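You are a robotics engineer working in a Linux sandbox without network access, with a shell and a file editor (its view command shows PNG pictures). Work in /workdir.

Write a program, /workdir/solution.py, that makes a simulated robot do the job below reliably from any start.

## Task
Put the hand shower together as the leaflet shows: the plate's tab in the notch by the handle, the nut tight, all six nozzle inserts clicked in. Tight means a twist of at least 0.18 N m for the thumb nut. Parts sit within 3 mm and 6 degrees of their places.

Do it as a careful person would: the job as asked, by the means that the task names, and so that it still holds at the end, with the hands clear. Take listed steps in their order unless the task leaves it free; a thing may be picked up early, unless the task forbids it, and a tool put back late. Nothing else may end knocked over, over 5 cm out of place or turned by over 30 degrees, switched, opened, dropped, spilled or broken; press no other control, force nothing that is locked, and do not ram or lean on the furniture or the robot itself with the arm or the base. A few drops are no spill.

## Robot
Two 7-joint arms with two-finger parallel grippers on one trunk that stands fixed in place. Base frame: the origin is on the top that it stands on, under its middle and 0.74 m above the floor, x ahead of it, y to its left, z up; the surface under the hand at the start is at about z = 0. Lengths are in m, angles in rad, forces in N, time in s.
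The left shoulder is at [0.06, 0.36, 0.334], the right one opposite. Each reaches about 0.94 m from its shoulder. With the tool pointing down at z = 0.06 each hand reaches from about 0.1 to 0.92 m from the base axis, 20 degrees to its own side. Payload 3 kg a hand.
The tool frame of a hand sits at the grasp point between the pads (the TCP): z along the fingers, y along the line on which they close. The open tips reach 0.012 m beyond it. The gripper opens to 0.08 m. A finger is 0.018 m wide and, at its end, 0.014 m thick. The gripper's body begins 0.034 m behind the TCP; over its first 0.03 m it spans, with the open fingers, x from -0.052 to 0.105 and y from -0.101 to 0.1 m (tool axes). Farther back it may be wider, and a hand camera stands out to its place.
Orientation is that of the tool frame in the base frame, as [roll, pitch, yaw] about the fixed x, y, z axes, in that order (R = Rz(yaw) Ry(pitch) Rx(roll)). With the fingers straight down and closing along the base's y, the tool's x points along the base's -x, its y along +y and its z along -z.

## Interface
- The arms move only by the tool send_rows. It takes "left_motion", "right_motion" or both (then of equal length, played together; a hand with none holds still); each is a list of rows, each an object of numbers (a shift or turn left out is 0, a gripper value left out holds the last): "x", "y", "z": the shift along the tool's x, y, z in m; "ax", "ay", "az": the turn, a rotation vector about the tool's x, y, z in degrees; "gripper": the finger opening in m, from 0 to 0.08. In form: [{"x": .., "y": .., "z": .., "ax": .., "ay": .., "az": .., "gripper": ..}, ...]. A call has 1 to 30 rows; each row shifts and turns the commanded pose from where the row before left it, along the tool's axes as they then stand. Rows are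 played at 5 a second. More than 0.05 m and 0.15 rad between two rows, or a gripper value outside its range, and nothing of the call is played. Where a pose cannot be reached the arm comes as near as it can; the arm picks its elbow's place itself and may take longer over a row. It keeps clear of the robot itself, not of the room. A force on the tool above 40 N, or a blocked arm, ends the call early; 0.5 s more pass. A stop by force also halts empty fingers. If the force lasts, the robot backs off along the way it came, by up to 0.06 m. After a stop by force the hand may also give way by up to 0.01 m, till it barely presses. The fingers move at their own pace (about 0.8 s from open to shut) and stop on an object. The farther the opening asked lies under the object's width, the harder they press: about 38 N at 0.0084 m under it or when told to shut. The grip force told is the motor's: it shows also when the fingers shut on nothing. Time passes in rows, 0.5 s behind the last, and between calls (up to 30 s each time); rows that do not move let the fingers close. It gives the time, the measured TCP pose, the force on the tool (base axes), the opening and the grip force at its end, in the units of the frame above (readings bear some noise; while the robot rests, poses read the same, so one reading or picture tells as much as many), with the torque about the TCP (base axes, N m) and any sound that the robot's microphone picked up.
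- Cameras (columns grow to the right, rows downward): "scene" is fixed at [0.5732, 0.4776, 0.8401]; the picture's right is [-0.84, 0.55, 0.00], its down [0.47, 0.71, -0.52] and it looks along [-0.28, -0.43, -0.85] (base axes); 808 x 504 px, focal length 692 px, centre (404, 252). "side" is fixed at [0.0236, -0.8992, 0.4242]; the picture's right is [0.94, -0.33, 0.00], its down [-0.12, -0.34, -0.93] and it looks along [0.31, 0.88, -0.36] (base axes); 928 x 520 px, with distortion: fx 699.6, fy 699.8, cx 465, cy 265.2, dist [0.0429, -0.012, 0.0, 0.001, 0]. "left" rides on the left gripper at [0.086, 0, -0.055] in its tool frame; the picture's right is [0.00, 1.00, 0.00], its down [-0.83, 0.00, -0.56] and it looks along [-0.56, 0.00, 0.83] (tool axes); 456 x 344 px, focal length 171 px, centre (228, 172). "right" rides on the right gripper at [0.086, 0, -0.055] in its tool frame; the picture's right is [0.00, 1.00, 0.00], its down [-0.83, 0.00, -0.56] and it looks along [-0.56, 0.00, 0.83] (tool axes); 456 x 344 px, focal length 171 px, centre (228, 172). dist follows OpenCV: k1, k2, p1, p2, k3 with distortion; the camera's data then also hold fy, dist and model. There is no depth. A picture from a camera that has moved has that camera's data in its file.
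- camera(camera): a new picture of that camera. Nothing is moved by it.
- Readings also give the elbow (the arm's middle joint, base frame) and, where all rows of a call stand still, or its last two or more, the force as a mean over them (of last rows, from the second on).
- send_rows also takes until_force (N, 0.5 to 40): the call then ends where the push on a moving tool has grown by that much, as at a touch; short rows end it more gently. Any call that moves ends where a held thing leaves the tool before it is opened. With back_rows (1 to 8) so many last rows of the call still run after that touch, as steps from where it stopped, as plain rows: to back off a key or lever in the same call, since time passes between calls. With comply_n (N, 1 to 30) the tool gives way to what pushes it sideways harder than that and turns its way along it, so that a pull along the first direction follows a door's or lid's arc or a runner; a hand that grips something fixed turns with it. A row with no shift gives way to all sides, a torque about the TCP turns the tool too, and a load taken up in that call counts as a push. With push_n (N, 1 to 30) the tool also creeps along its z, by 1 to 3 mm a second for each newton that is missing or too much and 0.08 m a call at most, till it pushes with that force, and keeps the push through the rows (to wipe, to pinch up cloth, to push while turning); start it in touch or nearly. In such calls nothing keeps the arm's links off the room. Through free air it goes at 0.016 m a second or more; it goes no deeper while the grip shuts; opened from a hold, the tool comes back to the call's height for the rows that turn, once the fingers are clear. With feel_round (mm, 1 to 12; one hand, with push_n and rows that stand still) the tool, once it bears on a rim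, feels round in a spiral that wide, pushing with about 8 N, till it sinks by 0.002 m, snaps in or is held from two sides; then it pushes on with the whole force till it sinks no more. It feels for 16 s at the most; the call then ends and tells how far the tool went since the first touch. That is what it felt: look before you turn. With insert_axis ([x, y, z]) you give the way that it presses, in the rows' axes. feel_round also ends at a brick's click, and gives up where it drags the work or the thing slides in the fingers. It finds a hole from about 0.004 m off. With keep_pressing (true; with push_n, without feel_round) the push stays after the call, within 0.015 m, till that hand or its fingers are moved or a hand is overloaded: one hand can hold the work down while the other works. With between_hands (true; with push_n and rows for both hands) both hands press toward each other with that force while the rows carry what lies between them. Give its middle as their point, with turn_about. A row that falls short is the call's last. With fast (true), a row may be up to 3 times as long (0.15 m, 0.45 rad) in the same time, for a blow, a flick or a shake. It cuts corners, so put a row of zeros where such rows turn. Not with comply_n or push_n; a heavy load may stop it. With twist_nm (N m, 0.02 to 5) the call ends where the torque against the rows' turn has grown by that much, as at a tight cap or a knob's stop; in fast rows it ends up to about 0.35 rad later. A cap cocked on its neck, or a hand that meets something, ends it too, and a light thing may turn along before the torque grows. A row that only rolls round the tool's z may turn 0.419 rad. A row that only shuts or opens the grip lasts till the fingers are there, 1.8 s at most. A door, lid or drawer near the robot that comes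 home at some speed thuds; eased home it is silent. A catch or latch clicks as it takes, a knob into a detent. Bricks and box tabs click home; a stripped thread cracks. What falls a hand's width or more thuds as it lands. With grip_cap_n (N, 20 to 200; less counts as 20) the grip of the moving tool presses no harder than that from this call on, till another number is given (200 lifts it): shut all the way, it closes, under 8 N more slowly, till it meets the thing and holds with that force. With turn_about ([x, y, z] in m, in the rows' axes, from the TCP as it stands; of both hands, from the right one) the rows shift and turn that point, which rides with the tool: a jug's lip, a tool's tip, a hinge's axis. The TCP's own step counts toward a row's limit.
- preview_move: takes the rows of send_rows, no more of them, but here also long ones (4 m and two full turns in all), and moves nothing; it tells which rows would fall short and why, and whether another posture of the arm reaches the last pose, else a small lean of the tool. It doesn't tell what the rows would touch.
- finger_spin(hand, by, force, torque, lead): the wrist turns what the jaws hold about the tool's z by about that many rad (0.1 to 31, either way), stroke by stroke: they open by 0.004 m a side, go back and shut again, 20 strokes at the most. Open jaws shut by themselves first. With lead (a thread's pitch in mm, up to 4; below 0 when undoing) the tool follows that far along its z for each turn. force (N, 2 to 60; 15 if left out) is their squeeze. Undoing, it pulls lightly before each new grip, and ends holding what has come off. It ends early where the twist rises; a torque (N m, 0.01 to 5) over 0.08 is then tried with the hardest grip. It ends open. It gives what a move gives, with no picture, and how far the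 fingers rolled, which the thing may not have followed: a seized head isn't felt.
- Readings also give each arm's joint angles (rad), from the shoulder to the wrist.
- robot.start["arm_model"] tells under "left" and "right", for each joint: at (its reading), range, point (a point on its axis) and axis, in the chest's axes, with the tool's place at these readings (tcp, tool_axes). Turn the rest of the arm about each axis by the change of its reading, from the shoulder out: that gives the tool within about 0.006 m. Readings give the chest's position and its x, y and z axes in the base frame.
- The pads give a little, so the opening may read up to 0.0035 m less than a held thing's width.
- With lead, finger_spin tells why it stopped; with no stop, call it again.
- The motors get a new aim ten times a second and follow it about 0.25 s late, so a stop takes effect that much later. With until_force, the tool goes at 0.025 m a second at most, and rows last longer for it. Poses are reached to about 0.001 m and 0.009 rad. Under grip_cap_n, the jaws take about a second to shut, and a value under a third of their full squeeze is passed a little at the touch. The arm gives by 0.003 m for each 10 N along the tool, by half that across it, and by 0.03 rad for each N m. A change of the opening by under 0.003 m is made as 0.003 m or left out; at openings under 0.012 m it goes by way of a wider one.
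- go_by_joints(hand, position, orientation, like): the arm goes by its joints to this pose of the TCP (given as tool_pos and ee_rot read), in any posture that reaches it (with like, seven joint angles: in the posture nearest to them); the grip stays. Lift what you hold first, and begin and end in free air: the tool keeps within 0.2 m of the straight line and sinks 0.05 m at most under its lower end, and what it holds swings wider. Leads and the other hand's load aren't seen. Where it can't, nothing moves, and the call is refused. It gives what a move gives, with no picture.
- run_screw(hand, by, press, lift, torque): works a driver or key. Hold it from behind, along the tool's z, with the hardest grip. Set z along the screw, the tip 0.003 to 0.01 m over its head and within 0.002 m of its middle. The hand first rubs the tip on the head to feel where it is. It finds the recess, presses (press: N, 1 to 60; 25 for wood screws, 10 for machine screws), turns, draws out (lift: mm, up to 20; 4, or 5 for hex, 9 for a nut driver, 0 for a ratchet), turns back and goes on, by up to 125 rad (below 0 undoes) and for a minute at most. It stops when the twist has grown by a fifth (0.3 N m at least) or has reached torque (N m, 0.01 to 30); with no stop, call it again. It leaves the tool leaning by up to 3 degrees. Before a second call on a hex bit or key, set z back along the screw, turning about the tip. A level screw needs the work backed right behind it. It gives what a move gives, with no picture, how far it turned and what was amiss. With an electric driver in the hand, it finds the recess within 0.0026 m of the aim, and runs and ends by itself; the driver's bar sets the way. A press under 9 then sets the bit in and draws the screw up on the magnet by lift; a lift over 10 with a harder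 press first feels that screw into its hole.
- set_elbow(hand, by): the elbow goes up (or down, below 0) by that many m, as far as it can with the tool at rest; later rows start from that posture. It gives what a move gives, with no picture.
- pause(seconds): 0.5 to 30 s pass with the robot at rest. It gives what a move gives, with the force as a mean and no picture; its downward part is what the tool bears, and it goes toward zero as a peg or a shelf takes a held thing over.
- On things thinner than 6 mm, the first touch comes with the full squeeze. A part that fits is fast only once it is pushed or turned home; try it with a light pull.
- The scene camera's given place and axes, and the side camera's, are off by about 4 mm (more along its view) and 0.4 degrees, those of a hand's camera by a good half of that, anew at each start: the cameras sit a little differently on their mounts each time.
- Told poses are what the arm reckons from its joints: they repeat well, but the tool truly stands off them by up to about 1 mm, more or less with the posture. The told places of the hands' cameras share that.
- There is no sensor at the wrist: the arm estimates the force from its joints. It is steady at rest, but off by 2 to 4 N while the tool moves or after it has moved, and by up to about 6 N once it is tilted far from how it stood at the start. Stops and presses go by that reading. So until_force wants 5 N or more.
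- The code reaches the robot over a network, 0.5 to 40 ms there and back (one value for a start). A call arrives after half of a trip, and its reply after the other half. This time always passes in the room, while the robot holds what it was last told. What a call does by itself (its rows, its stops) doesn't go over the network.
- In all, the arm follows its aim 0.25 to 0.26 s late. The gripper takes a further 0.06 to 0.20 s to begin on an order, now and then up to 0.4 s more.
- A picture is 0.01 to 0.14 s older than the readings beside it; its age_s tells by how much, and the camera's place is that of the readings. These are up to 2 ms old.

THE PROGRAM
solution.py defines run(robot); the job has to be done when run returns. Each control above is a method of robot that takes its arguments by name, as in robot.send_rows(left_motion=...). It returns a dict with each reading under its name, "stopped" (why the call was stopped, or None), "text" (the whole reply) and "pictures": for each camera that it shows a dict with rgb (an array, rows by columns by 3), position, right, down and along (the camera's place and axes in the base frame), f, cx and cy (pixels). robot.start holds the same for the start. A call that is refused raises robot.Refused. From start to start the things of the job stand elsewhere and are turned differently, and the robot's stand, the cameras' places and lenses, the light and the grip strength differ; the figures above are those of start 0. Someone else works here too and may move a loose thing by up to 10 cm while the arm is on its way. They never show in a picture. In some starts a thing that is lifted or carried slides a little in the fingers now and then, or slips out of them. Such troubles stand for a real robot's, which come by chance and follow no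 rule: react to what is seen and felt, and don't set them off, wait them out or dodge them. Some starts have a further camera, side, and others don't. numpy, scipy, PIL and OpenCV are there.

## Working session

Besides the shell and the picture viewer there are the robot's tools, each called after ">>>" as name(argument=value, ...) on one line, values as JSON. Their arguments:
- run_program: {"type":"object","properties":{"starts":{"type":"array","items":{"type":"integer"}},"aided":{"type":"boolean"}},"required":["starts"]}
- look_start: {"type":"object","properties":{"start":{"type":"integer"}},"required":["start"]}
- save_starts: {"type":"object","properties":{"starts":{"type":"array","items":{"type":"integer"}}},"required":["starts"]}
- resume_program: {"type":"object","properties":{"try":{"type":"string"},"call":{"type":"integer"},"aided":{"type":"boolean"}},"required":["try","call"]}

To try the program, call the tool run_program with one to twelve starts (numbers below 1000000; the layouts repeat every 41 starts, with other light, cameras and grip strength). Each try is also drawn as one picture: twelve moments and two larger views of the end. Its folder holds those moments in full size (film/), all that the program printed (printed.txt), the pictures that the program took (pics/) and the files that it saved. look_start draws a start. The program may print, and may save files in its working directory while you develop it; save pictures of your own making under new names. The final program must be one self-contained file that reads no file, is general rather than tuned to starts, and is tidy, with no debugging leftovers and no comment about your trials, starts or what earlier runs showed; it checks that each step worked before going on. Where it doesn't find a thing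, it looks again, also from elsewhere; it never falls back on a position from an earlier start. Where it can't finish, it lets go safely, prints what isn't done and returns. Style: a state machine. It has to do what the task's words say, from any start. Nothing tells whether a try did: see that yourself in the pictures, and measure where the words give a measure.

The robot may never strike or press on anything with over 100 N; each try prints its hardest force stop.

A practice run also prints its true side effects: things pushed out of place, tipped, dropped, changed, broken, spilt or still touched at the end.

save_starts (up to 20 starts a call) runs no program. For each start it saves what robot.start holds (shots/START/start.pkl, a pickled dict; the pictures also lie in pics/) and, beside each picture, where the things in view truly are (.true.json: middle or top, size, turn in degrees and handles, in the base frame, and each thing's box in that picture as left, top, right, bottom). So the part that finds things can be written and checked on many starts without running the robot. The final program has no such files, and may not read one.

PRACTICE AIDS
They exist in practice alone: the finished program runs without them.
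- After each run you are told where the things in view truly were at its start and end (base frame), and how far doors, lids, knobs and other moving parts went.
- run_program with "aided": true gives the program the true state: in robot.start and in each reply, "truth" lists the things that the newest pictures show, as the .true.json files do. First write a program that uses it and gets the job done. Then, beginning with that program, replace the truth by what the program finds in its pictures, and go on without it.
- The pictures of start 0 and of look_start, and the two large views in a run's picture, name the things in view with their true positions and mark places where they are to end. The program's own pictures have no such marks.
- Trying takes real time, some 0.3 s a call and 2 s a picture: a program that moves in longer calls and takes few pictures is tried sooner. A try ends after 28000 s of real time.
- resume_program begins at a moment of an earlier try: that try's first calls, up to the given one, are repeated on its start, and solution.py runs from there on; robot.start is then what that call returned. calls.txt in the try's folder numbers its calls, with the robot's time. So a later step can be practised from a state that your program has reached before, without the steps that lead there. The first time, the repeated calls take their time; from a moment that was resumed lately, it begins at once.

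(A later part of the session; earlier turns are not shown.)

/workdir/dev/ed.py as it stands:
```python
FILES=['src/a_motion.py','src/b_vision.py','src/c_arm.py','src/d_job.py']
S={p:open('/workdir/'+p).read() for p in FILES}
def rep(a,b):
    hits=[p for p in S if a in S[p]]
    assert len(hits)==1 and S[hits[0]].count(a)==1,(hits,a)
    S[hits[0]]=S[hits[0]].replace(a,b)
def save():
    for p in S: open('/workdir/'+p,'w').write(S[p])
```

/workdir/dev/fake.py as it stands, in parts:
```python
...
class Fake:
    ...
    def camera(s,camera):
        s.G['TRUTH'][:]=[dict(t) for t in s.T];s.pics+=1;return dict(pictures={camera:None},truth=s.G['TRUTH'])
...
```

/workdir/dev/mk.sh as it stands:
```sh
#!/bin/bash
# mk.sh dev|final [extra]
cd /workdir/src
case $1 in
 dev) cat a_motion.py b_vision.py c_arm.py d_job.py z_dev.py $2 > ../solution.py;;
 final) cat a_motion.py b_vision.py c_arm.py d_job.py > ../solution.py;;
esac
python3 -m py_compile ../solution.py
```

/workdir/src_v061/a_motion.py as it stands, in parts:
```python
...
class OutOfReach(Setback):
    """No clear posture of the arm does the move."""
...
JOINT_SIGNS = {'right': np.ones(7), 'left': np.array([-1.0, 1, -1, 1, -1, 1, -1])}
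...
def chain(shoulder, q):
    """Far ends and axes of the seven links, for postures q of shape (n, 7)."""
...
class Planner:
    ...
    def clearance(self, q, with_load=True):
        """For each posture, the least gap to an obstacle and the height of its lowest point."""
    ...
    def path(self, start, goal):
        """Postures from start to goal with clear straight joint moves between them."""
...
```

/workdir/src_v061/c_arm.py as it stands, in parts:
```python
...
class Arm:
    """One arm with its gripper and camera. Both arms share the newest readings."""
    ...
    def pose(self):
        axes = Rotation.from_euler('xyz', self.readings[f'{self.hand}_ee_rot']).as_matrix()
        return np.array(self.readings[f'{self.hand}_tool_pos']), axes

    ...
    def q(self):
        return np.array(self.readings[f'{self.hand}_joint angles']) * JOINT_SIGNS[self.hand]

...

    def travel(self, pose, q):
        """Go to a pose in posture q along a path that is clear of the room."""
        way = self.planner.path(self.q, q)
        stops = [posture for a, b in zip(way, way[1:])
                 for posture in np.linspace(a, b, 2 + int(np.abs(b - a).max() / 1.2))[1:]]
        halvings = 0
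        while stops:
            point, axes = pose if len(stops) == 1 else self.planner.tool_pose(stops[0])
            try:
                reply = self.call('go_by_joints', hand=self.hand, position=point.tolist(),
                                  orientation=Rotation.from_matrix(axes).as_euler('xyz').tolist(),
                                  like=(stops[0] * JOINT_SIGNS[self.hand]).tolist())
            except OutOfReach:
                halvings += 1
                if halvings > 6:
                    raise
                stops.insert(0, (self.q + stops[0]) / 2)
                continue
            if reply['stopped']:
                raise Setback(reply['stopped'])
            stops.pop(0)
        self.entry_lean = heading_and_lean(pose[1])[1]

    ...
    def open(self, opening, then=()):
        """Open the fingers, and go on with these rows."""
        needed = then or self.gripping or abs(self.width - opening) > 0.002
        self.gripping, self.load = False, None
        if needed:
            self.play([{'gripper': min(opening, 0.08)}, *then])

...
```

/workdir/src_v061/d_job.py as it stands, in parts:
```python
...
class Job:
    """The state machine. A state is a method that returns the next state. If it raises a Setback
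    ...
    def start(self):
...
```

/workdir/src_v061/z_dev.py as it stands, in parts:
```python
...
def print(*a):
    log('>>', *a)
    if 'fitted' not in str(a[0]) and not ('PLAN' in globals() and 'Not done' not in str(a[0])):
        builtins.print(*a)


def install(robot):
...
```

View /workdir/dev/m.png

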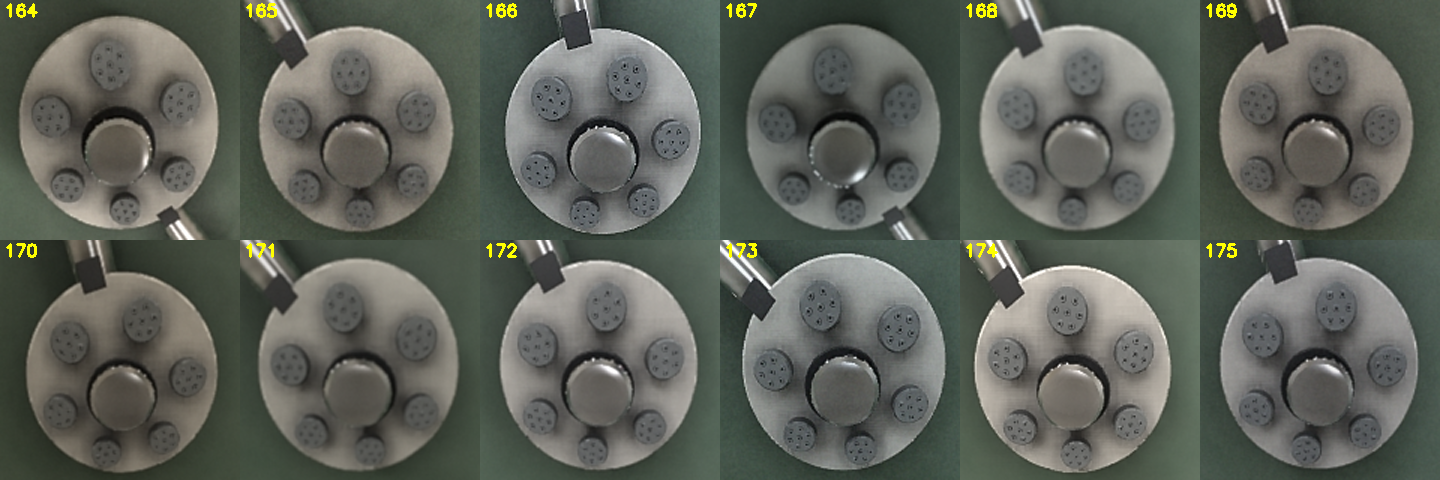

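>>> run_program(starts=[176,177,178,179,180,181,182,183,184,185,186,187])

```text
start 176: the program ran to its end; ended at 581 s after 447 calls; force stops 0; side effects: none; picture: runs/062_start176/film.png
truly, at the start (base frame, m): shower body middle [0.216, -0.274, 0.028], turned -89.0 degrees; flow disc middle [0.164, -0.09, 0.005], turned -59.0 degrees; rotor middle [0.325, 0.055, 0.006], turned -91.0 degrees; face plate middle [0.372, -0.092, 0.01], turned -43.0 degrees; spray ring middle [0.294, 0.129, 0.004], turned -117.0 degrees; nozzle insert middle [0.349, -0.425, 0.015], turned -90.0 degrees; nozzle insert middle [0.349, -0.48, 0.015], turned -90.0 degrees; nozzle insert middle [0.349, -0.535, 0.015], turned -90.0 degrees; nozzle insert middle [0.401, -0.425, 0.015], turned -90.0 degrees; nozzle insert middle [0.401, -0.48, 0.015], turned -90.0 degrees; nozzle insert middle [0.401, -0.535, 0.015], turned -90.0 degrees; thumb nut middle [0.155, -0.455, 0.006], turned -53.0 degrees; leaflet middle [0.597, -0.292, 0.133], turned -94.0 degrees
truly, at the end (base frame, m): shower body middle [0.282, 0.042, 0.028], turned -104.0 degrees; flow disc middle [0.3, 0.112, 0.017], turned -135.0 degrees; rotor middle [0.3, 0.113, 0.027], turned -168.0 degrees; face plate middle [0.3, 0.11, 0.04], turned -104.0 degrees; spray ring middle [0.301, 0.114, 0.044], turned 151.0 degrees; nozzle insert middle [0.274, 0.086, 0.041], turned 135.0 degrees; nozzle insert middle [0.327, 0.141, 0.041], turned -74.0 degrees; nozzle insert middle [0.311, 0.077, 0.041], turned -16.0 degrees; nozzle insert middle [0.264, 0.123, 0.041], turned 43.0 degrees; nozzle insert middle [0.29, 0.15, 0.041], turned 16.0 degrees; nozzle insert middle [0.337, 0.104, 0.041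], turned 60.0 degrees; thumb nut middle [0.3, 0.113, 0.055], turned -108.0 degrees
flow disc fitted
rotor fitted
face plate fitted
spray ring fitted
thumb nut fitted
nozzle insert fitted
nozzle insert fitted
nozzle insert fitted
nozzle insert fitted
nozzle insert fitted
nozzle insert fitted
The hand shower is put together.

start 177: the program ran to its end; ended at 693 s after 512 calls; force stops 1, the hardest at 40 N; side effects: none; picture: runs/062_start177/film.png
truly, at the start (base frame, m): shower body middle [0.2, -0.243, 0.028], turned -90.0 degrees; flow disc middle [0.069, -0.083, 0.005], turned -110.0 degrees; rotor middle [0.089, 0.004, 0.006], turned -87.0 degrees; face plate middle [0.298, 0.043, 0.01], turned -58.0 degrees; spray ring middle [0.115, 0.167, 0.004], turned -88.0 degrees; nozzle insert middle [0.299, -0.375, 0.015], turned -90.0 degrees; nozzle insert middle [0.299, -0.43, 0.015], turned -90.0 degrees; nozzle insert middle [0.299, -0.485, 0.015], turned -90.0 degrees; nozzle insert middle [0.351, -0.375, 0.015], turned -90.0 degrees; nozzle insert middle [0.351, -0.43, 0.015], turned -90.0 degrees; nozzle insert middle [0.351, -0.485, 0.015], turned -90.0 degrees; thumb nut middle [0.063, -0.478, 0.006], turned -52.0 degrees; leaflet middle [0.544, -0.113, 0.133], turned -93.0 degrees
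truly, at the end (base frame, m): shower body middle [0.278, 0.045, 0.028], turned -109.0 degrees; flow disc middle [0.302, 0.114, 0.017], turned -70.0 degrees; rotor middle [0.302, 0.113, 0.027], turned -167.0 degrees; face plate middle [0.301, 0.11, 0.04], turned -108.0 degrees; spray ring middle [0.303, 0.114, 0.044], turned 48.0 degrees; nozzle insert middle [0.31, 0.076, 0.041], turned 68.0 degrees; nozzle insert middle [0.273, 0.088, 0.041], turned 147.0 degrees; nozzle insert middle [0.294, 0.151, 0.041], turned -153.0 degrees; nozzle insert middle [0.338, 0.102, 0.041], turned -113.0 degrees; nozzle insert middle [0.33, 0.139, 0.041], turned 131.0 degrees; nozzle insert middle [0.266, 0.126, 0.041], turned 57.0 degrees; thumb nut middle [0.302, 0.114, 0.055], turned -76.0 degrees
lift_out: stopped (left hand): the force on the tool passed its limit at 40 N (the readings are from after the stop); the commanded pose is now the measured one
flow disc fitted
rotor fitted
face plate fitted
spray ring fitted
thumb nut fitted
nozzle insert fitted
nozzle insert fitted
nozzle insert fitted
nozzle insert fitted
nozzle insert fitted
nozzle insert fitted
The hand shower is put together.

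start 178: the program ran to its end; ended at 638 s after 498 calls; force stops 0; side effects: none; picture: runs/062_start178/film.png
truly, at the start (base frame, m): shower body middle [0.227, -0.278, 0.028], turned -106.0 degrees; flow disc middle [0.216, -0.075, 0.005], turned -101.0 degrees; rotor middle [0.082, -0.056, 0.006], turned -125.0 degrees; face plate middle [0.355, -0.005, 0.01], turned -62.0 degrees; spray ring middle [0.255, 0.155, 0.004], turned -62.0 degrees; nozzle insert middle [0.349, -0.425, 0.015], turned -90.0 degrees; nozzle insert middle [0.349, -0.48, 0.015], turned -90.0 degrees; nozzle insert middle [0.349, -0.535, 0.015], turned -90.0 degrees; nozzle insert middle [0.401, -0.425, 0.015], turned -90.0 degrees; nozzle insert middle [0.401, -0.48, 0.015], turned -90.0 degrees; nozzle insert middle [0.401, -0.535, 0.015], turned -90.0 degrees; thumb nut middle [0.11, -0.466, 0.006], turned -128.0 degrees; leaflet middle [0.565, -0.12, 0.133], turned -94.0 degrees
truly, at the end (base frame, m): shower body middle [0.288, 0.043, 0.028], turned -103.0 degrees; rotor middle [0.304, 0.115, 0.027], turned -60.0 degrees; face plate middle [0.304, 0.112, 0.04], turned -103.0 degrees; spray ring middle [0.305, 0.116, 0.044], turned 99.0 degrees; nozzle insert middle [0.316, 0.079, 0.041], turned 106.0 degrees; nozzle insert middle [0.268, 0.124, 0.041], turned 17.0 degrees; nozzle insert middle [0.331, 0.143, 0.041], turned -58.0 degrees; nozzle insert middle [0.342, 0.107, 0.041], turned 76.0 degrees; nozzle insert middle [0.279, 0.087, 0.041], turned -74.0 degrees; nozzle insert middle [0.294, 0.152, 0.041], turned 18.0 degrees; thumb nut middle [0.305, 0.115, 0.055], turned -9.0 degrees
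flow disc fitted
rotor fitted
face plate fitted
spray ring fitted
lift_out: the thumb nut has moved
lift_out: the thumb nut has moved
thumb nut fitted
nozzle insert fitted
nozzle insert fitted
nozzle insert fitted
nozzle insert fitted
nozzle insert fitted
nozzle insert fitted
The hand shower is put together.

start 179: the program ran to its end; ended at 559 s after 437 calls; force stops 0; side effects: none; picture: runs/062_start179/film.png
truly, at the start (base frame, m): shower body middle [0.206, -0.241, 0.028], turned -93.0 degrees; flow disc middle [0.275, 0.056, 0.005], turned -94.0 degrees; rotor middle [0.139, 0.028, 0.006], turned -100.0 degrees; face plate middle [0.384, 0.02, 0.01], turned -84.0 degrees; spray ring middle [0.228, 0.231, 0.004], turned -127.0 degrees; nozzle insert middle [0.349, -0.325, 0.015], turned -90.0 degrees; nozzle insert middle [0.349, -0.38, 0.015], turned -90.0 degrees; nozzle insert middle [0.349, -0.435, 0.015], turned -90.0 degrees; nozzle insert middle [0.401, -0.325, 0.015], turned -90.0 degrees; nozzle insert middle [0.401, -0.38, 0.015], turned -90.0 degrees; nozzle insert middle [0.401, -0.435, 0.015], turned -90.0 degrees; thumb nut middle [0.198, -0.454, 0.006], turned -83.0 degrees; leaflet middle [0.599, -0.055, 0.133], turned -92.0 degrees
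truly, at the end (base frame, m): shower body middle [0.28, 0.042, 0.028], turned -104.0 degrees; flow disc middle [0.297, 0.112, 0.017], turned -134.0 degrees; rotor middle [0.297, 0.113, 0.027], turned -154.0 degrees; face plate middle [0.296, 0.109, 0.04], turned -103.0 degrees; spray ring middle [0.297, 0.112, 0.044], turned 9.0 degrees; nozzle insert middle [0.322, 0.141, 0.041], turned 123.0 degrees; nozzle insert middle [0.308, 0.076, 0.041], turned 91.0 degrees; nozzle insert middle [0.26, 0.121, 0.041], turned -103.0 degrees; nozzle insert middle [0.285, 0.149, 0.041], turned -28.0 degrees; nozzle insert middle [0.334, 0.104, 0.041], turned 21.0 degrees; nozzle insert middle [0.271, 0.085, 0.041], turned 62.0 degrees; thumb nut middle [0.297, 0.113, 0.055], turned -102.0 degrees
flow disc fitted
rotor fitted
face plate fitted
spray ring fitted
thumb nut fitted
nozzle insert fitted
nozzle insert fitted
nozzle insert fitted
nozzle insert fitted
nozzle insert fitted
nozzle insert fitted
The hand shower is put together.

start 180: the program ran to its end; ended at 554 s after 442 calls; force stops 0; side effects: none; picture: runs/062_start180/film.png
truly, at the start (base frame, m): shower body middle [0.257, -0.286, 0.028], turned -93.0 degrees; flow disc middle [0.099, -0.154, 0.005], turned -112.0 degrees; rotor middle [0.158, -0.01, 0.006], turned -91.0 degrees; face plate middle [0.347, -0.029, 0.01], turned -66.0 degrees; spray ring middle [0.163, 0.112, 0.004], turned -80.0 degrees; nozzle insert middle [0.349, -0.425, 0.015], turned -90.0 degrees; nozzle insert middle [0.349, -0.48, 0.015], turned -90.0 degrees; nozzle insert middle [0.349, -0.535, 0.015], turned -90.0 degrees; nozzle insert middle [0.401, -0.425, 0.015], turned -90.0 degrees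; nozzle insert middle [0.401, -0.48, 0.015], turned -90.0 degrees; nozzle insert middle [0.401, -0.535, 0.015], turned -90.0 degrees; thumb nut middle [0.22, -0.524, 0.006], turned -105.0 degrees; leaflet middle [0.558, -0.26, 0.133], turned -91.0 degrees
truly, at the end (base frame, m): shower body middle [0.292, 0.042, 0.028], turned -96.0 degrees; flow disc middle [0.3, 0.114, 0.017], turned -72.0 degrees; rotor middle [0.3, 0.114, 0.027], turned -81.0 degrees; face plate middle [0.3, 0.111, 0.04], turned -96.0 degrees; spray ring middle [0.3, 0.114, 0.044], turned 114.0 degrees; nozzle insert middle [0.278, 0.084, 0.041], turned 174.0 degrees; nozzle insert middle [0.285, 0.149, 0.041], turned -6.0 degrees; nozzle insert middle [0.323, 0.145, 0.041], turned -70.0 degrees; nozzle insert middle [0.316, 0.08, 0.041], turned 10.0 degrees; nozzle insert middle [0.263, 0.119, 0.041], turned 38.0 degrees; nozzle insert middle [0.338, 0.11, 0.041], turned 69.0 degrees; thumb nut middle [0.3, 0.115, 0.055], turned -175.0 degrees
flow disc fitted
rotor fitted
face plate fitted
spray ring fitted
thumb nut fitted
nozzle insert fitted
nozzle insert fitted
nozzle insert fitted
nozzle insert fitted
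nozzle insert fitted
nozzle insert fitted
The hand shower is put together.

start 181: the program ran to its end; ended at 589 s after 452 calls; force stops 0; side effects: none; picture: runs/062_start181/film.png
truly, at the start (base frame, m): shower body middle [0.252, -0.285, 0.028], turned -85.0 degrees; flow disc middle [0.236, -0.053, 0.005], turned -116.0 degrees; rotor middle [0.169, -0.038, 0.006], turned -81.0 degrees; face plate middle [0.367, -0.008, 0.01], turned -72.0 degrees; spray ring middle [0.168, 0.08, 0.004], turned -91.0 degrees; nozzle insert middle [0.349, -0.425, 0.015], turned -90.0 degrees; nozzle insert middle [0.349, -0.48, 0.015], turned -90.0 degrees; nozzle insert middle [0.349, -0.535, 0.015], turned -90.0 degrees; nozzle insert middle [0.401, -0.425, 0.015], turned -90.0 degrees; nozzle insert middle [0.401, -0.48, 0.015], turned -90.0 degrees; nozzle insert middle [0.401, -0.535, 0.015], turned -90.0 degrees; thumb nut middle [0.165, -0.564, 0.006], turned -126.0 degrees; leaflet middle [0.579, -0.187, 0.133], turned -88.0 degrees
truly, at the end (base frame, m): shower body middle [0.291, 0.039, 0.028], turned -100.0 degrees; flow disc middle [0.303, 0.111, 0.017], turned -117.0 degrees; rotor middle [0.304, 0.111, 0.027], turned -66.0 degrees; face plate middle [0.303, 0.108, 0.04], turned -99.0 degrees; spray ring middle [0.304, 0.112, 0.044], turned -2.0 degrees; nozzle insert middle [0.279, 0.082, 0.041], turned 149.0 degrees; nozzle insert middle [0.29, 0.147, 0.041], turned 6.0 degrees; nozzle insert middle [0.341, 0.106, 0.041], turned 69.0 degrees; nozzle insert middle [0.317, 0.076, 0.041], turned 6.0 degrees; nozzle insert middle [0.266, 0.118, 0.041], turned 66.0 degrees; nozzle insert middle [0.328, 0.141, 0.041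], turned -54.0 degrees; thumb nut middle [0.303, 0.111, 0.055], turned -134.0 degrees
flow disc fitted
rotor fitted
face plate fitted
spray ring fitted
thumb nut fitted
nozzle insert fitted
nozzle insert fitted
nozzle insert fitted
nozzle insert fitted
nozzle insert fitted
nozzle insert fitted
The hand shower is put together.

start 182: the program ran to its end; ended at 624 s after 465 calls; force stops 0; side effects: none; picture: runs/062_start182/film.png
truly, at the start (base frame, m): shower body middle [0.238, -0.305, 0.028], turned -93.0 degrees; flow disc middle [0.115, -0.171, 0.005], turned -112.0 degrees; rotor middle [0.21, -0.072, 0.006], turned -108.0 degrees; face plate middle [0.365, -0.056, 0.01], turned -66.0 degrees; spray ring middle [0.18, 0.063, 0.004], turned -91.0 degrees; nozzle insert middle [0.349, -0.425, 0.015], turned -90.0 degrees; nozzle insert middle [0.349, -0.48, 0.015], turned -90.0 degrees; nozzle insert middle [0.349, -0.535, 0.015], turned -90.0 degrees; nozzle insert middle [0.401, -0.425, 0.015], turned -90.0 degrees; nozzle insert middle [0.401, -0.48, 0.015], turned -90.0 degrees; nozzle insert middle [0.401, -0.535, 0.015], turned -90.0 degrees; thumb nut middle [0.119, -0.526, 0.006], turned -60.0 degrees; leaflet middle [0.593, -0.065, 0.133], turned -84.0 degrees
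truly, at the end (base frame, m): shower body middle [0.3, 0.036, 0.028], turned -95.0 degrees; flow disc middle [0.306, 0.11, 0.017], turned 3.0 degrees; rotor middle [0.306, 0.109, 0.027], turned -82.0 degrees; face plate middle [0.306, 0.106, 0.04], turned -96.0 degrees; spray ring middle [0.307, 0.11, 0.044], turned -104.0 degrees; nozzle insert middle [0.345, 0.106, 0.041], turned -95.0 degrees; nozzle insert middle [0.269, 0.113, 0.041], turned 54.0 degrees; nozzle insert middle [0.329, 0.14, 0.041], turned -49.0 degrees; nozzle insert middle [0.322, 0.075, 0.041], turned -69.0 degrees; nozzle insert middle [0.285, 0.079, 0.041], turned -66.0 degrees; nozzle insert middle [0.291, 0.144, 0.041], turned 11.0 degrees; thumb nut middle [0.306, 0.109, 0.055], turned 170.0 degrees
put_on_stud: the shower head has moved
flow disc fitted
rotor fitted
face plate fitted
spray ring fitted
thumb nut fitted
nozzle insert fitted
nozzle insert fitted
nozzle insert fitted
nozzle insert fitted
nozzle insert fitted
nozzle insert fitted
The hand shower is put together.

start 183: the program ran to its end; ended at 589 s after 450 calls; force stops 0; side effects: none; picture: runs/062_start183/film.png
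truly, at the start (base frame, m): shower body middle [0.21, -0.292, 0.028], turned -102.0 degrees; flow disc middle [0.191, -0.048, 0.005], turned -58.0 degrees; rotor middle [0.118, 0.016, 0.006], turned -119.0 degrees; face plate middle [0.332, -0.015, 0.01], turned -92.0 degrees; spray ring middle [0.238, 0.157, 0.004], turned -62.0 degrees; nozzle insert middle [0.349, -0.425, 0.015], turned -90.0 degrees; nozzle insert middle [0.349, -0.48, 0.015], turned -90.0 degrees; nozzle insert middle [0.349, -0.535, 0.015], turned -90.0 degrees; nozzle insert middle [0.401, -0.425, 0.015], turned -90.0 degrees; nozzle insert middle [0.401, -0.48, 0.015], turned -90.0 degrees; nozzle insert middle [0.401, -0.535, 0.015], turned -90.0 degrees; thumb nut middle [0.218, -0.518, 0.006], turned -88.0 degrees; leaflet middle [0.562, -0.292, 0.133], turned -97.0 degrees
truly, at the end (base frame, m): shower body middle [0.288, 0.036, 0.028], turned -103.0 degrees; flow disc middle [0.304, 0.107, 0.017], turned -30.0 degrees; rotor middle [0.304, 0.107, 0.027], turned 135.0 degrees; face plate middle [0.303, 0.104, 0.04], turned -103.0 degrees; spray ring middle [0.304, 0.108, 0.044], turned 177.0 degrees; nozzle insert middle [0.315, 0.071, 0.041], turned 93.0 degrees; nozzle insert middle [0.293, 0.143, 0.041], turned 5.0 degrees; nozzle insert middle [0.341, 0.099, 0.041], turned 78.0 degrees; nozzle insert middle [0.278, 0.079, 0.041], turned -43.0 degrees; nozzle insert middle [0.267, 0.115, 0.041], turned 45.0 degrees; nozzle insert middle [0.33, 0.135, 0.041], turned -56.0 degrees; thumb nut middle [0.305, 0.107, 0.055], turned 54.0 degrees; leaflet middle [0.562, -0.292, 0.133], turned -97.0 degrees
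flow disc fitted
rotor fitted
face plate fitted
spray ring fitted
thumb nut fitted
nozzle insert fitted
nozzle insert fitted
nozzle insert fitted
nozzle insert fitted
nozzle insert fitted
nozzle insert fitted
The hand shower is put together.

start 184: the program ran to its end; ended at 642 s after 491 calls; force stops 0; side effects: none; picture: runs/062_start184/film.png
truly, at the start (base frame, m): shower body middle [0.22, -0.237, 0.028], turned -70.0 degrees; flow disc middle [0.102, -0.009, 0.005], turned -71.0 degrees; rotor middle [0.181, 0.059, 0.006], turned -62.0 degrees; face plate middle [0.346, 0.036, 0.01], turned -76.0 degrees; spray ring middle [0.392, 0.197, 0.004], turned -69.0 degrees; nozzle insert middle [0.349, -0.325, 0.015], turned -90.0 degrees; nozzle insert middle [0.349, -0.38, 0.015], turned -90.0 degrees; nozzle insert middle [0.349, -0.435, 0.015], turned -90.0 degrees; nozzle insert middle [0.401, -0.325, 0.015], turned -90.0 degrees; nozzle insert middle [0.401, -0.38, 0.015], turned -90.0 degrees; nozzle insert middle [0.401, -0.435, 0.015], turned -90.0 degrees; thumb nut middle [0.253, -0.489, 0.006], turned -58.0 degrees; leaflet middle [0.573, -0.11, 0.133], turned -100.0 degrees
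truly, at the end (base frame, m): shower body middle [0.282, 0.04, 0.028], turned -108.0 degrees; flow disc middle [0.304, 0.11, 0.017], turned -33.0 degrees; rotor middle [0.304, 0.109, 0.027], turned -84.0 degrees; face plate middle [0.303, 0.106, 0.04], turned -107.0 degrees; spray ring middle [0.304, 0.11, 0.044], turned -115.0 degrees; nozzle insert middle [0.341, 0.098, 0.041], turned -153.0 degrees; nozzle insert middle [0.313, 0.072, 0.041], turned 88.0 degrees; nozzle insert middle [0.268, 0.121, 0.041], turned -107.0 degrees; nozzle insert middle [0.332, 0.135, 0.041], turned -91.0 degrees; nozzle insert middle [0.296, 0.147, 0.041], turned -31.0 degrees; nozzle insert middle [0.276, 0.084, 0.041], turned 58.0 degrees; thumb nut middle [0.304, 0.109, 0.055], turned -141.0 degrees
lift_out: the fingers do not get round the flow disc
lift_out: the flow disc is no longer there
flow disc fitted
rotor fitted
face plate fitted
spray ring fitted
thumb nut fitted
nozzle insert fitted
nozzle insert fitted
nozzle insert fitted
nozzle insert fitted
nozzle insert fitted
nozzle insert fitted
The hand shower is put together.

start 185: the program ran to its end; ended at 587 s after 454 calls; force stops 0; side effects: none; picture: runs/062_start185/film.png
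truly, at the start (base frame, m): shower body middle [0.228, -0.238, 0.028], turned -84.0 degrees; flow disc middle [0.123, -0.022, 0.005], turned -78.0 degrees; rotor middle [0.182, 0.131, 0.006], turned -124.0 degrees; face plate middle [0.35, 0.065, 0.01], turned -65.0 degrees; spray ring middle [0.276, 0.228, 0.004], turned -127.0 degrees; nozzle insert middle [0.349, -0.325, 0.015], turned -90.0 degrees; nozzle insert middle [0.349, -0.38, 0.015], turned -90.0 degrees; nozzle insert middle [0.349, -0.435, 0.015], turned -90.0 degrees; nozzle insert middle [0.401, -0.325, 0.015], turned -90.0 degrees; nozzle insert middle [0.401, -0.38, 0.015], turned -90.0 degrees; nozzle insert middle [0.401, -0.435, 0.015], turned -90.0 degrees; thumb nut middle [0.171, -0.459, 0.006], turned -79.0 degrees; leaflet middle [0.555, -0.091, 0.133], turned -87.0 degrees
truly, at the end (base frame, m): shower body middle [0.284, 0.043, 0.028], turned -107.0 degrees; flow disc middle [0.304, 0.113, 0.017], turned -70.0 degrees; rotor middle [0.304, 0.113, 0.027], turned 155.0 degrees; face plate middle [0.304, 0.11, 0.04], turned -106.0 degrees; spray ring middle [0.304, 0.114, 0.044], turned 142.0 degrees; nozzle insert middle [0.341, 0.103, 0.041], turned 163.0 degrees; nozzle insert middle [0.314, 0.076, 0.041], turned 90.0 degrees; nozzle insert middle [0.277, 0.087, 0.041], turned 74.0 degrees; nozzle insert middle [0.332, 0.14, 0.041], turned -75.0 degrees; nozzle insert middle [0.295, 0.15, 0.041], turned -61.0 degrees; nozzle insert middle [0.268, 0.123, 0.041], turned -90.0 degrees; thumb nut middle [0.305, 0.113, 0.055], turned -106.0 degrees
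flow disc fitted
rotor fitted
face plate fitted
spray ring fitted
thumb nut fitted
nozzle insert fitted
nozzle insert fitted
nozzle insert fitted
nozzle insert fitted
nozzle insert fitted
nozzle insert fitted
The hand shower is put together.

start 186: the program ran to its end; ended at 594 s after 449 calls; force stops 0; side effects: none; picture: runs/062_start186/film.png
truly, at the start (base frame, m): shower body middle [0.19, -0.191, 0.028], turned -96.0 degrees; flow disc middle [0.161, 0.045, 0.005], turned -130.0 degrees; rotor middle [0.173, 0.146, 0.006], turned -91.0 degrees; face plate middle [0.35, -0.003, 0.01], turned -71.0 degrees; spray ring middle [0.296, 0.161, 0.004], turned -75.0 degrees; nozzle insert middle [0.349, -0.325, 0.015], turned -90.0 degrees; nozzle insert middle [0.349, -0.38, 0.015], turned -90.0 degrees; nozzle insert middle [0.349, -0.435, 0.015], turned -90.0 degrees; nozzle insert middle [0.401, -0.325, 0.015], turned -90.0 degrees; nozzle insert middle [0.401, -0.38, 0.015], turned -90.0 degrees; nozzle insert middle [0.401, -0.435, 0.015], turned -90.0 degrees; thumb nut middle [0.186, -0.366, 0.006], turned -73.0 degrees; leaflet middle [0.571, -0.022, 0.133], turned -82.0 degrees
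truly, at the end (base frame, m): shower body middle [0.271, 0.04, 0.028], turned -113.0 degrees; flow disc middle [0.3, 0.107, 0.017], turned -133.0 degrees; rotor middle [0.3, 0.107, 0.027], turned 41.0 degrees; face plate middle [0.298, 0.103, 0.04], turned -113.0 degrees; spray ring middle [0.3, 0.106, 0.044], turned -151.0 degrees; nozzle insert middle [0.329, 0.129, 0.041], turned 113.0 degrees; nozzle insert middle [0.304, 0.069, 0.041], turned -157.0 degrees; nozzle insert middle [0.264, 0.121, 0.041], turned -113.0 degrees; nozzle insert middle [0.294, 0.144, 0.041], turned -38.0 degrees; nozzle insert middle [0.334, 0.092, 0.041], turned 7.0 degrees; nozzle insert middle [0.269, 0.084, 0.041], turned 51.0 degrees; thumb nut middle [0.3, 0.107, 0.055], turned -88.0 degrees
flow disc fitted
rotor fitted
face plate fitted
spray ring fitted
lift_out: the right arm finds no way there
lift_out: the right arm finds no way there
lift_out: the right arm finds no way there
thumb nut fitted
nozzle insert fitted
nozzle insert fitted
nozzle insert fitted
nozzle insert fitted
nozzle insert fitted
nozzle insert fitted
The hand shower is put together.

start 187: the program ran to its end; ended at 562 s after 431 calls; force stops 0; side effects: none; picture: runs/062_start187/film.png
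truly, at the start (base frame, m): shower body middle [0.258, -0.279, 0.028], turned -102.0 degrees; flow disc middle [0.405, -0.136, 0.005], turned -112.0 degrees; rotor middle [0.226, 0.035, 0.006], turned -96.0 degrees; face plate middle [0.396, 0.045, 0.01], turned -83.0 degrees; spray ring middle [0.181, 0.103, 0.004], turned -54.0 degrees; nozzle insert middle [0.399, -0.375, 0.015], turned -90.0 degrees; nozzle insert middle [0.399, -0.43, 0.015], turned -90.0 degrees; nozzle insert middle [0.399, -0.485, 0.015], turned -90.0 degrees; nozzle insert middle [0.451, -0.375, 0.015], turned -90.0 degrees; nozzle insert middle [0.451, -0.43, 0.015], turned -90.0 degrees; nozzle insert middle [0.451, -0.485, 0.015], turned -90.0 degrees; thumb nut middle [0.281, -0.516, 0.006], turned -111.0 degrees; leaflet middle [0.613, -0.199, 0.133], turned -94.0 degrees
truly, at the end (base frame, m): shower body middle [0.299, 0.033, 0.028], turned -95.0 degrees; flow disc middle [0.305, 0.106, 0.017], turned -134.0 degrees; rotor middle [0.305, 0.106, 0.027], turned -102.0 degrees; face plate middle [0.305, 0.102, 0.04], turned -95.0 degrees; spray ring middle [0.304, 0.106, 0.044], turned 109.0 degrees; nozzle insert middle [0.321, 0.071, 0.041], turned -122.0 degrees; nozzle insert middle [0.289, 0.14, 0.041], turned 71.0 degrees; nozzle insert middle [0.326, 0.137, 0.041], turned -79.0 degrees; nozzle insert middle [0.343, 0.103, 0.041], turned 71.0 degrees; nozzle insert middle [0.283, 0.074, 0.041], turned -79.0 degrees; nozzle insert middle [0.267, 0.109, 0.041], turned 71.0 degrees; thumb nut middle [0.305, 0.105, 0.055], turned -165.0 degrees
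flow disc fitted
rotor fitted
face plate fitted
spray ring fitted
thumb nut fitted
nozzle insert fitted
nozzle insert fitted
nozzle insert fitted
nozzle insert fitted
nozzle insert fitted
nozzle insert fitted
The hand shower is put together.
```

```bash
cd /workdir; head -60 runs/062_start177/calls.txt | tr '\n' ';' | cut -c1-1500; echo; ls runs/062_start177/pics | grep png | head -20 | tr '\n' ' '; ls runs/062_start177/film; cat runs/062_start177/printed.txt | head -3; grep -l "finds no way" runs/05[2-5]*/printed.txt runs/04[56]*/printed.txt
```

```text
1 0.8 s send_rows;2 2.7 s send_rows;3 3.5 s send_rows;4 4.8 s send_rows;5 6.8 s go_by_joints;6 9.0 s go_by_joints;7 9.1 s camera;8 10.3 s go_by_joints;9 10.3 s camera;10 12.2 s go_by_joints;11 14.1 s go_by_joints;12 14.1 s camera;13 15.8 s go_by_joints;14 15.9 s camera;15 23.3 s go_by_joints;16 23.3 s camera;17 25.3 s go_by_joints;18 25.4 s camera;19 27.3 s go_by_joints;20 27.3 s camera;21 29.5 s go_by_joints;22 31.5 s go_by_joints;23 33.5 s go_by_joints;24 33.5 s camera;25 34.6 s send_rows;26 37.4 s go_by_joints;27 39.4 s go_by_joints;28 41.1 s send_rows;29 42.8 s go_by_joints;30 42.9 s preview_move;31 42.9 s camera;32 43.9 s send_rows;33 44.6 s send_rows;34 45.4 s send_rows;35 47.5 s send_rows;36 49.2 s send_rows;37 50.9 s send_rows;38 52.0 s send_rows;39 53.7 s go_by_joints;40 56.3 s go_by_joints;41 56.3 s preview_move;42 57.2 s send_rows;43 60.6 s send_rows;44 61.5 s send_rows;45 62.9 s send_rows;46 63.8 s send_rows;47 65.3 s go_by_joints;48 65.3 s preview_move;49 65.4 s camera;50 66.4 s send_rows;51 67.1 s send_rows;52 69.2 s send_rows;53 70.7 s send_rows;54 72.4 s send_rows;55 73.6 s send_rows;56 76.2 s go_by_joints;57 76.2 s preview_move;58 76.2 s camera;59 78.2 s send_rows;60 78.9 s send_rows;

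000_left.png 000_right.png 000_scene.png 000_side.png 008_left.png 010_left.png 014_left.png 016_left.png 019_left.png 021_left.png 023_left.png 028_left.png 037_left.png 058_left.png 069_left.png 080_left.png 085_left.png 104_left.png 115_left.png 125_left.png 00_0s.png
01_29s.png
02_66s.png
03_91s.png
04_131s.png
05_164s.png
06_233s.png
07_292s.png
08_404s.png
09_498s.png
10_647s.png
11_693s.png
lift_out: stopped (left hand): the force on the tool passed its limit at 40 N (the readings are from after the stop); the commanded pose is now the measured one
flow disc fitted
rotor fitted
runs/053_start137/printed.txt
runs/055_start145/printed.txt
runs/045_start103/printed.txt
runs/046_start116/printed.txt
```

```bash
cd /workdir; cat > solution.py <<'EOF'
def run(robot):
    print(robot.start['text'])
    for cam in ('scene', 'side', 'left'):
        try:
            robot.camera(camera=cam)
        except robot.Refused as e:
            print(e)
EOF
```

```text
(no output)
```

>>> resume_program(try="062_start177", call=27, aided=true)

```text
start 177: the program ran to its end; ended at 40 s after 3 calls; force stops 1, the hardest at 40 N; side effects: none; picture: runs/063_start177/film.png
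truly, at the start (base frame, m): shower body middle [0.2, -0.243, 0.028], turned -90.0 degrees; flow disc middle [0.069, -0.083, 0.005], turned -110.0 degrees; rotor middle [0.089, 0.004, 0.006], turned -87.0 degrees; face plate middle [0.298, 0.043, 0.01], turned -58.0 degrees; spray ring middle [0.115, 0.167, 0.004], turned -88.0 degrees; nozzle insert middle [0.299, -0.375, 0.015], turned -90.0 degrees; nozzle insert middle [0.299, -0.43, 0.015], turned -90.0 degrees; nozzle insert middle [0.299, -0.485, 0.015], turned -90.0 degrees; nozzle insert middle [0.351, -0.375, 0.015], turned -90.0 degrees; nozzle insert middle [0.351, -0.43, 0.015], turned -90.0 degrees; nozzle insert middle [0.351, -0.485, 0.015], turned -90.0 degrees; thumb nut middle [0.063, -0.478, 0.006], turned -52.0 degrees; leaflet middle [0.544, -0.113, 0.133], turned -93.0 degrees
truly, at the end (base frame, m): shower body middle [0.195, -0.251, 0.028], turned -89.0 degrees; flow disc middle [0.069, -0.083, 0.005], turned -110.0 degrees; rotor middle [0.089, 0.004, 0.006], turned -87.0 degrees; face plate middle [0.298, 0.043, 0.01], turned -58.0 degrees; spray ring middle [0.115, 0.167, 0.004], turned -88.0 degrees; nozzle insert middle [0.299, -0.375, 0.015], turned -90.0 degrees; nozzle insert middle [0.299, -0.43, 0.015], turned -90.0 degrees; nozzle insert middle [0.299, -0.485, 0.015], turned -90.0 degrees; nozzle insert middle [0.351, -0.375, 0.015], turned -90.0 degrees; nozzle insert middle [0.351, -0.43, 0.015], turned -90.0 degrees; nozzle insert middle [0.351, -0.485, 0.015], turned -90.0 degrees; thumb nut middle [0.063, -0.478, 0.006], turned -52.0 degrees; leaflet middle [0.544, -0.113, 0.133], turned -93.0 degrees
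t: 39.4
left_tool_pos: [0.1976, -0.0435, 0.0488]
left_ee_rot: [-2.955, 0.459, -1.382]
left_force: [0.0, 0.8, 0.5]
left_wrist_torque: [-0.08, -0.16, 0.25]
left_width: 0.073
left_finger_force: 0.2
left_joint angles: [0.593, 0.557, 0.696, 2.267, -0.679, 1.037, -2.745]
left_elbow: [0.213, 0.1927, 0.5691]
right_tool_pos: [0.3598, -0.6004, 0.33]
right_ee_rot: [-3.141, 0.002, -2.618]
right_force: [-1.8, 0.0, 0.7]
right_wrist_torque: [0.12, -0.08, -0.07]
right_width: 0.08
right_finger_force: 0.1
right_joint angles: [0.201, -0.717, -0.784, 2.55, -0.52, 1.197, -0.761]
right_elbow: [-0.089, -0.45, 0.61]
chest position: [0.0001, -0.0, 0.3341]
chest axes: [[1.0, 0.0, 0.0], [0.0, 1.0, 0.0], [0.0, 0.0, 1.0]]
stops so far: 1, the hardest at 40 N
stopped (left hand): the force on the tool passed its limit at 40 N (the readings are from after the stop); the commanded pose is now the measured one
```

```bash
cd /workdir; cp sol_v061.py solution.py; ls runs/063_start177/pics | tail -6; grep -h "finds no way" runs/053_start137/printed.txt runs/055_start145/printed.txt runs/045_start103/printed.txt runs/046_start116/printed.txt
```

```text
034_scene.json
034_scene.png
035_side.json
035_side.png
036_left.json
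036_left.png
lift_out: the left arm finds no way there
lift_out: the left arm finds no way there
lift_out: the right arm finds no way there
slide_body: the left arm finds no way there
slide_body: the left arm finds no way there
slide_body: the left arm finds no way there
slide_body: the left arm finds no way there
slide_body: the left arm finds no way there
slide_body: the left arm finds no way there
slide_body: the left arm finds no way there
slide_body: the left arm finds no way there
slide_body: the left arm finds no way there
slide_body: the left arm finds no way there
slide_body: the left arm finds no way there
slide_body: the left arm finds no way there
slide_body: the left arm finds no way there
slide_body: the left arm finds no way there
slide_body: the left arm finds no way there
slide_body: the left arm finds no way there
slide_body: the left arm finds no way there
slide_body: the left arm finds no way there
slide_body: the left arm finds no way there
slide_body: the left arm finds no way there
slide_body: the left arm finds no way there
slide_body: the left arm finds no way there
slide_body: the left arm finds no way there
slide_body: the left arm finds no way there
slide_body: the left arm finds no way there
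slide_body: the left arm finds no way there
slide_body: the left arm finds no way there
slide_body: the left arm finds no way there
slide_body: the left arm finds no way there
slide_body: the left arm finds no way there
```

```bash
cd /workdir; cat > src/t_trace.py <<'EOF'


def run(robot):
    global JOB
    install(robot)
    JOB = Job(robot)
    real_call, real_travel = Arm.call, Arm.travel

    def call(self, control, **a):
        if self.readings['t'] > 46:
            raise SystemExit
        q0 = self.q
        try:
            return real_call(self, control, **a)
        finally:
            if control == 'go_by_joints' and self.readings['t'] > 33:
                like = np.array(a['like']) * JOINT_SIGNS[self.hand]
                line = np.linspace(q0, like, 11)
                room, height = self.planner.clearance(line)
                builtins.print(self.readings['t'], 'from', q0.round(2), 'like', like.round(2), 'got', self.q.round(2), 'pos', np.round(a['position'], 3), self.pose[0], '\n  room', room.round(3), '\n  height', height.round(3), self.readings['stopped'] and 'STOP')
    Arm.call = call
    try:
        JOB.run()
    except SystemExit:
        builtins.print(JOB.head)
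EOF
bash dev/mk.sh dev t_trace.py
```

```text
(no output)
```

>>> run_program(starts=[177], aided=true)

```text
start 177: the program ran to its end; ended at 48 s after 35 calls; force stops 0; side effects: hs disc is still touched; picture: runs/064_start177/film.png
truly, at the start (base frame, m): shower body middle [0.2, -0.243, 0.028], turned -90.0 degrees; flow disc middle [0.069, -0.083, 0.005], turned -110.0 degrees; rotor middle [0.089, 0.004, 0.006], turned -87.0 degrees; face plate middle [0.298, 0.043, 0.01], turned -58.0 degrees; spray ring middle [0.115, 0.167, 0.004], turned -88.0 degrees; nozzle insert middle [0.299, -0.375, 0.015], turned -90.0 degrees; nozzle insert middle [0.299, -0.43, 0.015], turned -90.0 degrees; nozzle insert middle [0.299, -0.485, 0.015], turned -90.0 degrees; nozzle insert middle [0.351, -0.375, 0.015], turned -90.0 degrees; nozzle insert middle [0.351, -0.43, 0.015], turned -90.0 degrees; nozzle insert middle [0.351, -0.485, 0.015], turned -90.0 degrees; thumb nut middle [0.063, -0.478, 0.006], turned -52.0 degrees; leaflet middle [0.544, -0.113, 0.133], turned -93.0 degrees
truly, at the end (base frame, m): shower body middle [0.2, -0.243, 0.028], turned -90.0 degrees; flow disc middle [0.069, -0.086, 0.016], turned -110.0 degrees; rotor middle [0.089, 0.004, 0.006], turned -87.0 degrees; face plate middle [0.298, 0.043, 0.01], turned -58.0 degrees; spray ring middle [0.115, 0.167, 0.004], turned -88.0 degrees; nozzle insert middle [0.299, -0.375, 0.015], turned -90.0 degrees; nozzle insert middle [0.299, -0.43, 0.015], turned -90.0 degrees; nozzle insert middle [0.299, -0.485, 0.015], turned -90.0 degrees; nozzle insert middle [0.351, -0.375, 0.015], turned -90.0 degrees; nozzle insert middle [0.351, -0.43, 0.015],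 turned -90.0 degrees; nozzle insert middle [0.351, -0.485, 0.015], turned -90.0 degrees; thumb nut middle [0.063, -0.478, 0.006], turned -52.0 degrees
36.9 from [-0.95 -0.08 -0.04  2.86 -0.02  0.36  2.57] like [-0.3   0.01 -0.83  2.37  0.43  0.99  2.67] got [-0.99  0.01 -0.14  2.37  0.42  0.99  2.68] pos [ 0.302 -0.03   0.214] [ 0.302  -0.0298  0.2143] 
  room [0.099 0.102 0.1   0.097 0.094 0.091 0.089 0.086 0.084 0.083 0.081] 
  height [0.11  0.114 0.119 0.125 0.131 0.138 0.146 0.155 0.164 0.176 0.188] None
39.4 from [-0.99  0.01 -0.14  2.37  0.42  0.99  2.68] like [-0.19  0.95 -1.3   2.36  1.19  1.03  2.38] got [-0.2   0.93 -1.28  2.36  1.18  1.    2.39] pos [ 0.068 -0.103  0.09 ] [ 0.0684 -0.103   0.0895] 
  room [0.109 0.105 0.1   0.072 0.041 0.013 0.009 0.011 0.018 0.026 0.045] 
  height [0.188 0.147 0.109 0.077 0.05  0.032 0.021 0.021 0.03  0.049 0.08 ] None
Place(point=array([ 0.1989, -0.1731,  0.    ]), yaw=np.float64(-1.5677702720694695))
```

```bash
cd /workdir; cp sol_v061.py solution.py
```

```text
(no output)
```

```bash
cd /workdir; cat > /tmp/e.py <<'EOF'
import sys; sys.path.insert(0,'dev')
from ed import *
rep('''    def travel(self, pose, q):
        """Go to a pose in posture q along a path that is clear of the room."""
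        way = self.planner.path(self.q, q)
        stops = [posture for a, b in zip(way, way[1:])
                 for posture in np.linspace(a, b, 2 + int(np.abs(b - a).max() / 1.2))[1:]]
        halvings = 0
        while stops:
''', '''    def stops_to(self, q):
        """The postures by which to go to posture q, clear of the room."""
        way = self.planner.path(self.q, q)
        return [posture for a, b in zip(way, way[1:])
                for posture in np.linspace(a, b, 2 + int(np.abs(b - a).max() / 1.2))[1:]]

    def travel(self, pose, q):
        """Go to a pose in posture q. Where the robot takes up another posture on the way, plan anew."""
        stops, changes = self.stops_to(q), 0
        while stops:
            if changes > 6:
                raise OutOfReach(f'the {self.hand} arm does not follow its path')
''')
rep('''                halvings += 1
                if halvings > 6:
                    raise
                stops.insert(0, (self.q + stops[0]) / 2)
                continue
''', '''                stops, changes = [(self.q + stops[0]) / 2, *stops], changes + 1
                continue
''')
rep('''            stops.pop(0)
        self.entry_lean''', '''            if np.abs(self.q - stops.pop(0)).max() > 0.1 and stops:
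                stops, changes = self.stops_to(q), changes + 1
        self.entry_lean''')
save()
EOF
python3 /tmp/e.py; sed -n '/def stops_to/,/def draw_back/p' src/c_arm.py
cat > src/t_trace.py <<'EOF'


def run(robot):
    global JOB
    install(robot)
    JOB = Job(robot)
    real_call = Arm.call

    def call(self, control, **a):
        q0 = self.q
        try:
            return real_call(self, control, **a)
        finally:
            if control == 'go_by_joints' and np.abs(self.q - q0).max() > 1e-3:
                like = np.array(a['like']) * JOINT_SIGNS[self.hand]
                plan, true = (self.planner.clearance(np.linspace(q0, end, 41)) for end in (like, self.q))
                tools = [chain(self.planner.shoulder, np.linspace(q0, end, 41))[-1][0] for end in (like, self.q)]
                with open('x_legs.pkl', 'ab') as f:
                    pickle.dump(dict(t=self.readings['t'], hand=self.hand, q0=q0, like=like, got=self.q, plan=plan, true=true, off=np.linalg.norm(tools[0] - tools[1], axis=1).max(), stack=[f.function for f in inspect.stack()[2:7]]), f)
    Arm.call = call
    JOB.run()
EOF
bash dev/mk.sh dev t_trace.py
```

```text
    def stops_to(self, q):
        """The postures by which to go to posture q, clear of the room."""
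        way = self.planner.path(self.q, q)
        return [posture for a, b in zip(way, way[1:])
                for posture in np.linspace(a, b, 2 + int(np.abs(b - a).max() / 1.2))[1:]]

    def travel(self, pose, q):
        """Go to a pose in posture q. Where the robot takes up another posture on the way, plan anew."""
        stops, changes = self.stops_to(q), 0
        while stops:
            if changes > 6:
                raise OutOfReach(f'the {self.hand} arm does not follow its path')
            point, axes = pose if len(stops) == 1 else self.planner.tool_pose(stops[0])
            try:
                reply = self.call('go_by_joints', hand=self.hand, position=point.tolist(),
                                  orientation=Rotation.from_matrix(axes).as_euler('xyz').tolist(),
                                  like=(stops[0] * JOINT_SIGNS[self.hand]).tolist())
            except OutOfReach:
                stops, changes = [(self.q + stops[0]) / 2, *stops], changes + 1
                continue
            if reply['stopped']:
                raise Setback(reply['stopped'])
            if np.abs(self.q - stops.pop(0)).max() > 0.1 and stops:
                stops, changes = self.stops_to(q), changes + 1
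        self.entry_lean = heading_and_lean(pose[1])[1]

    def draw_back(self):
```

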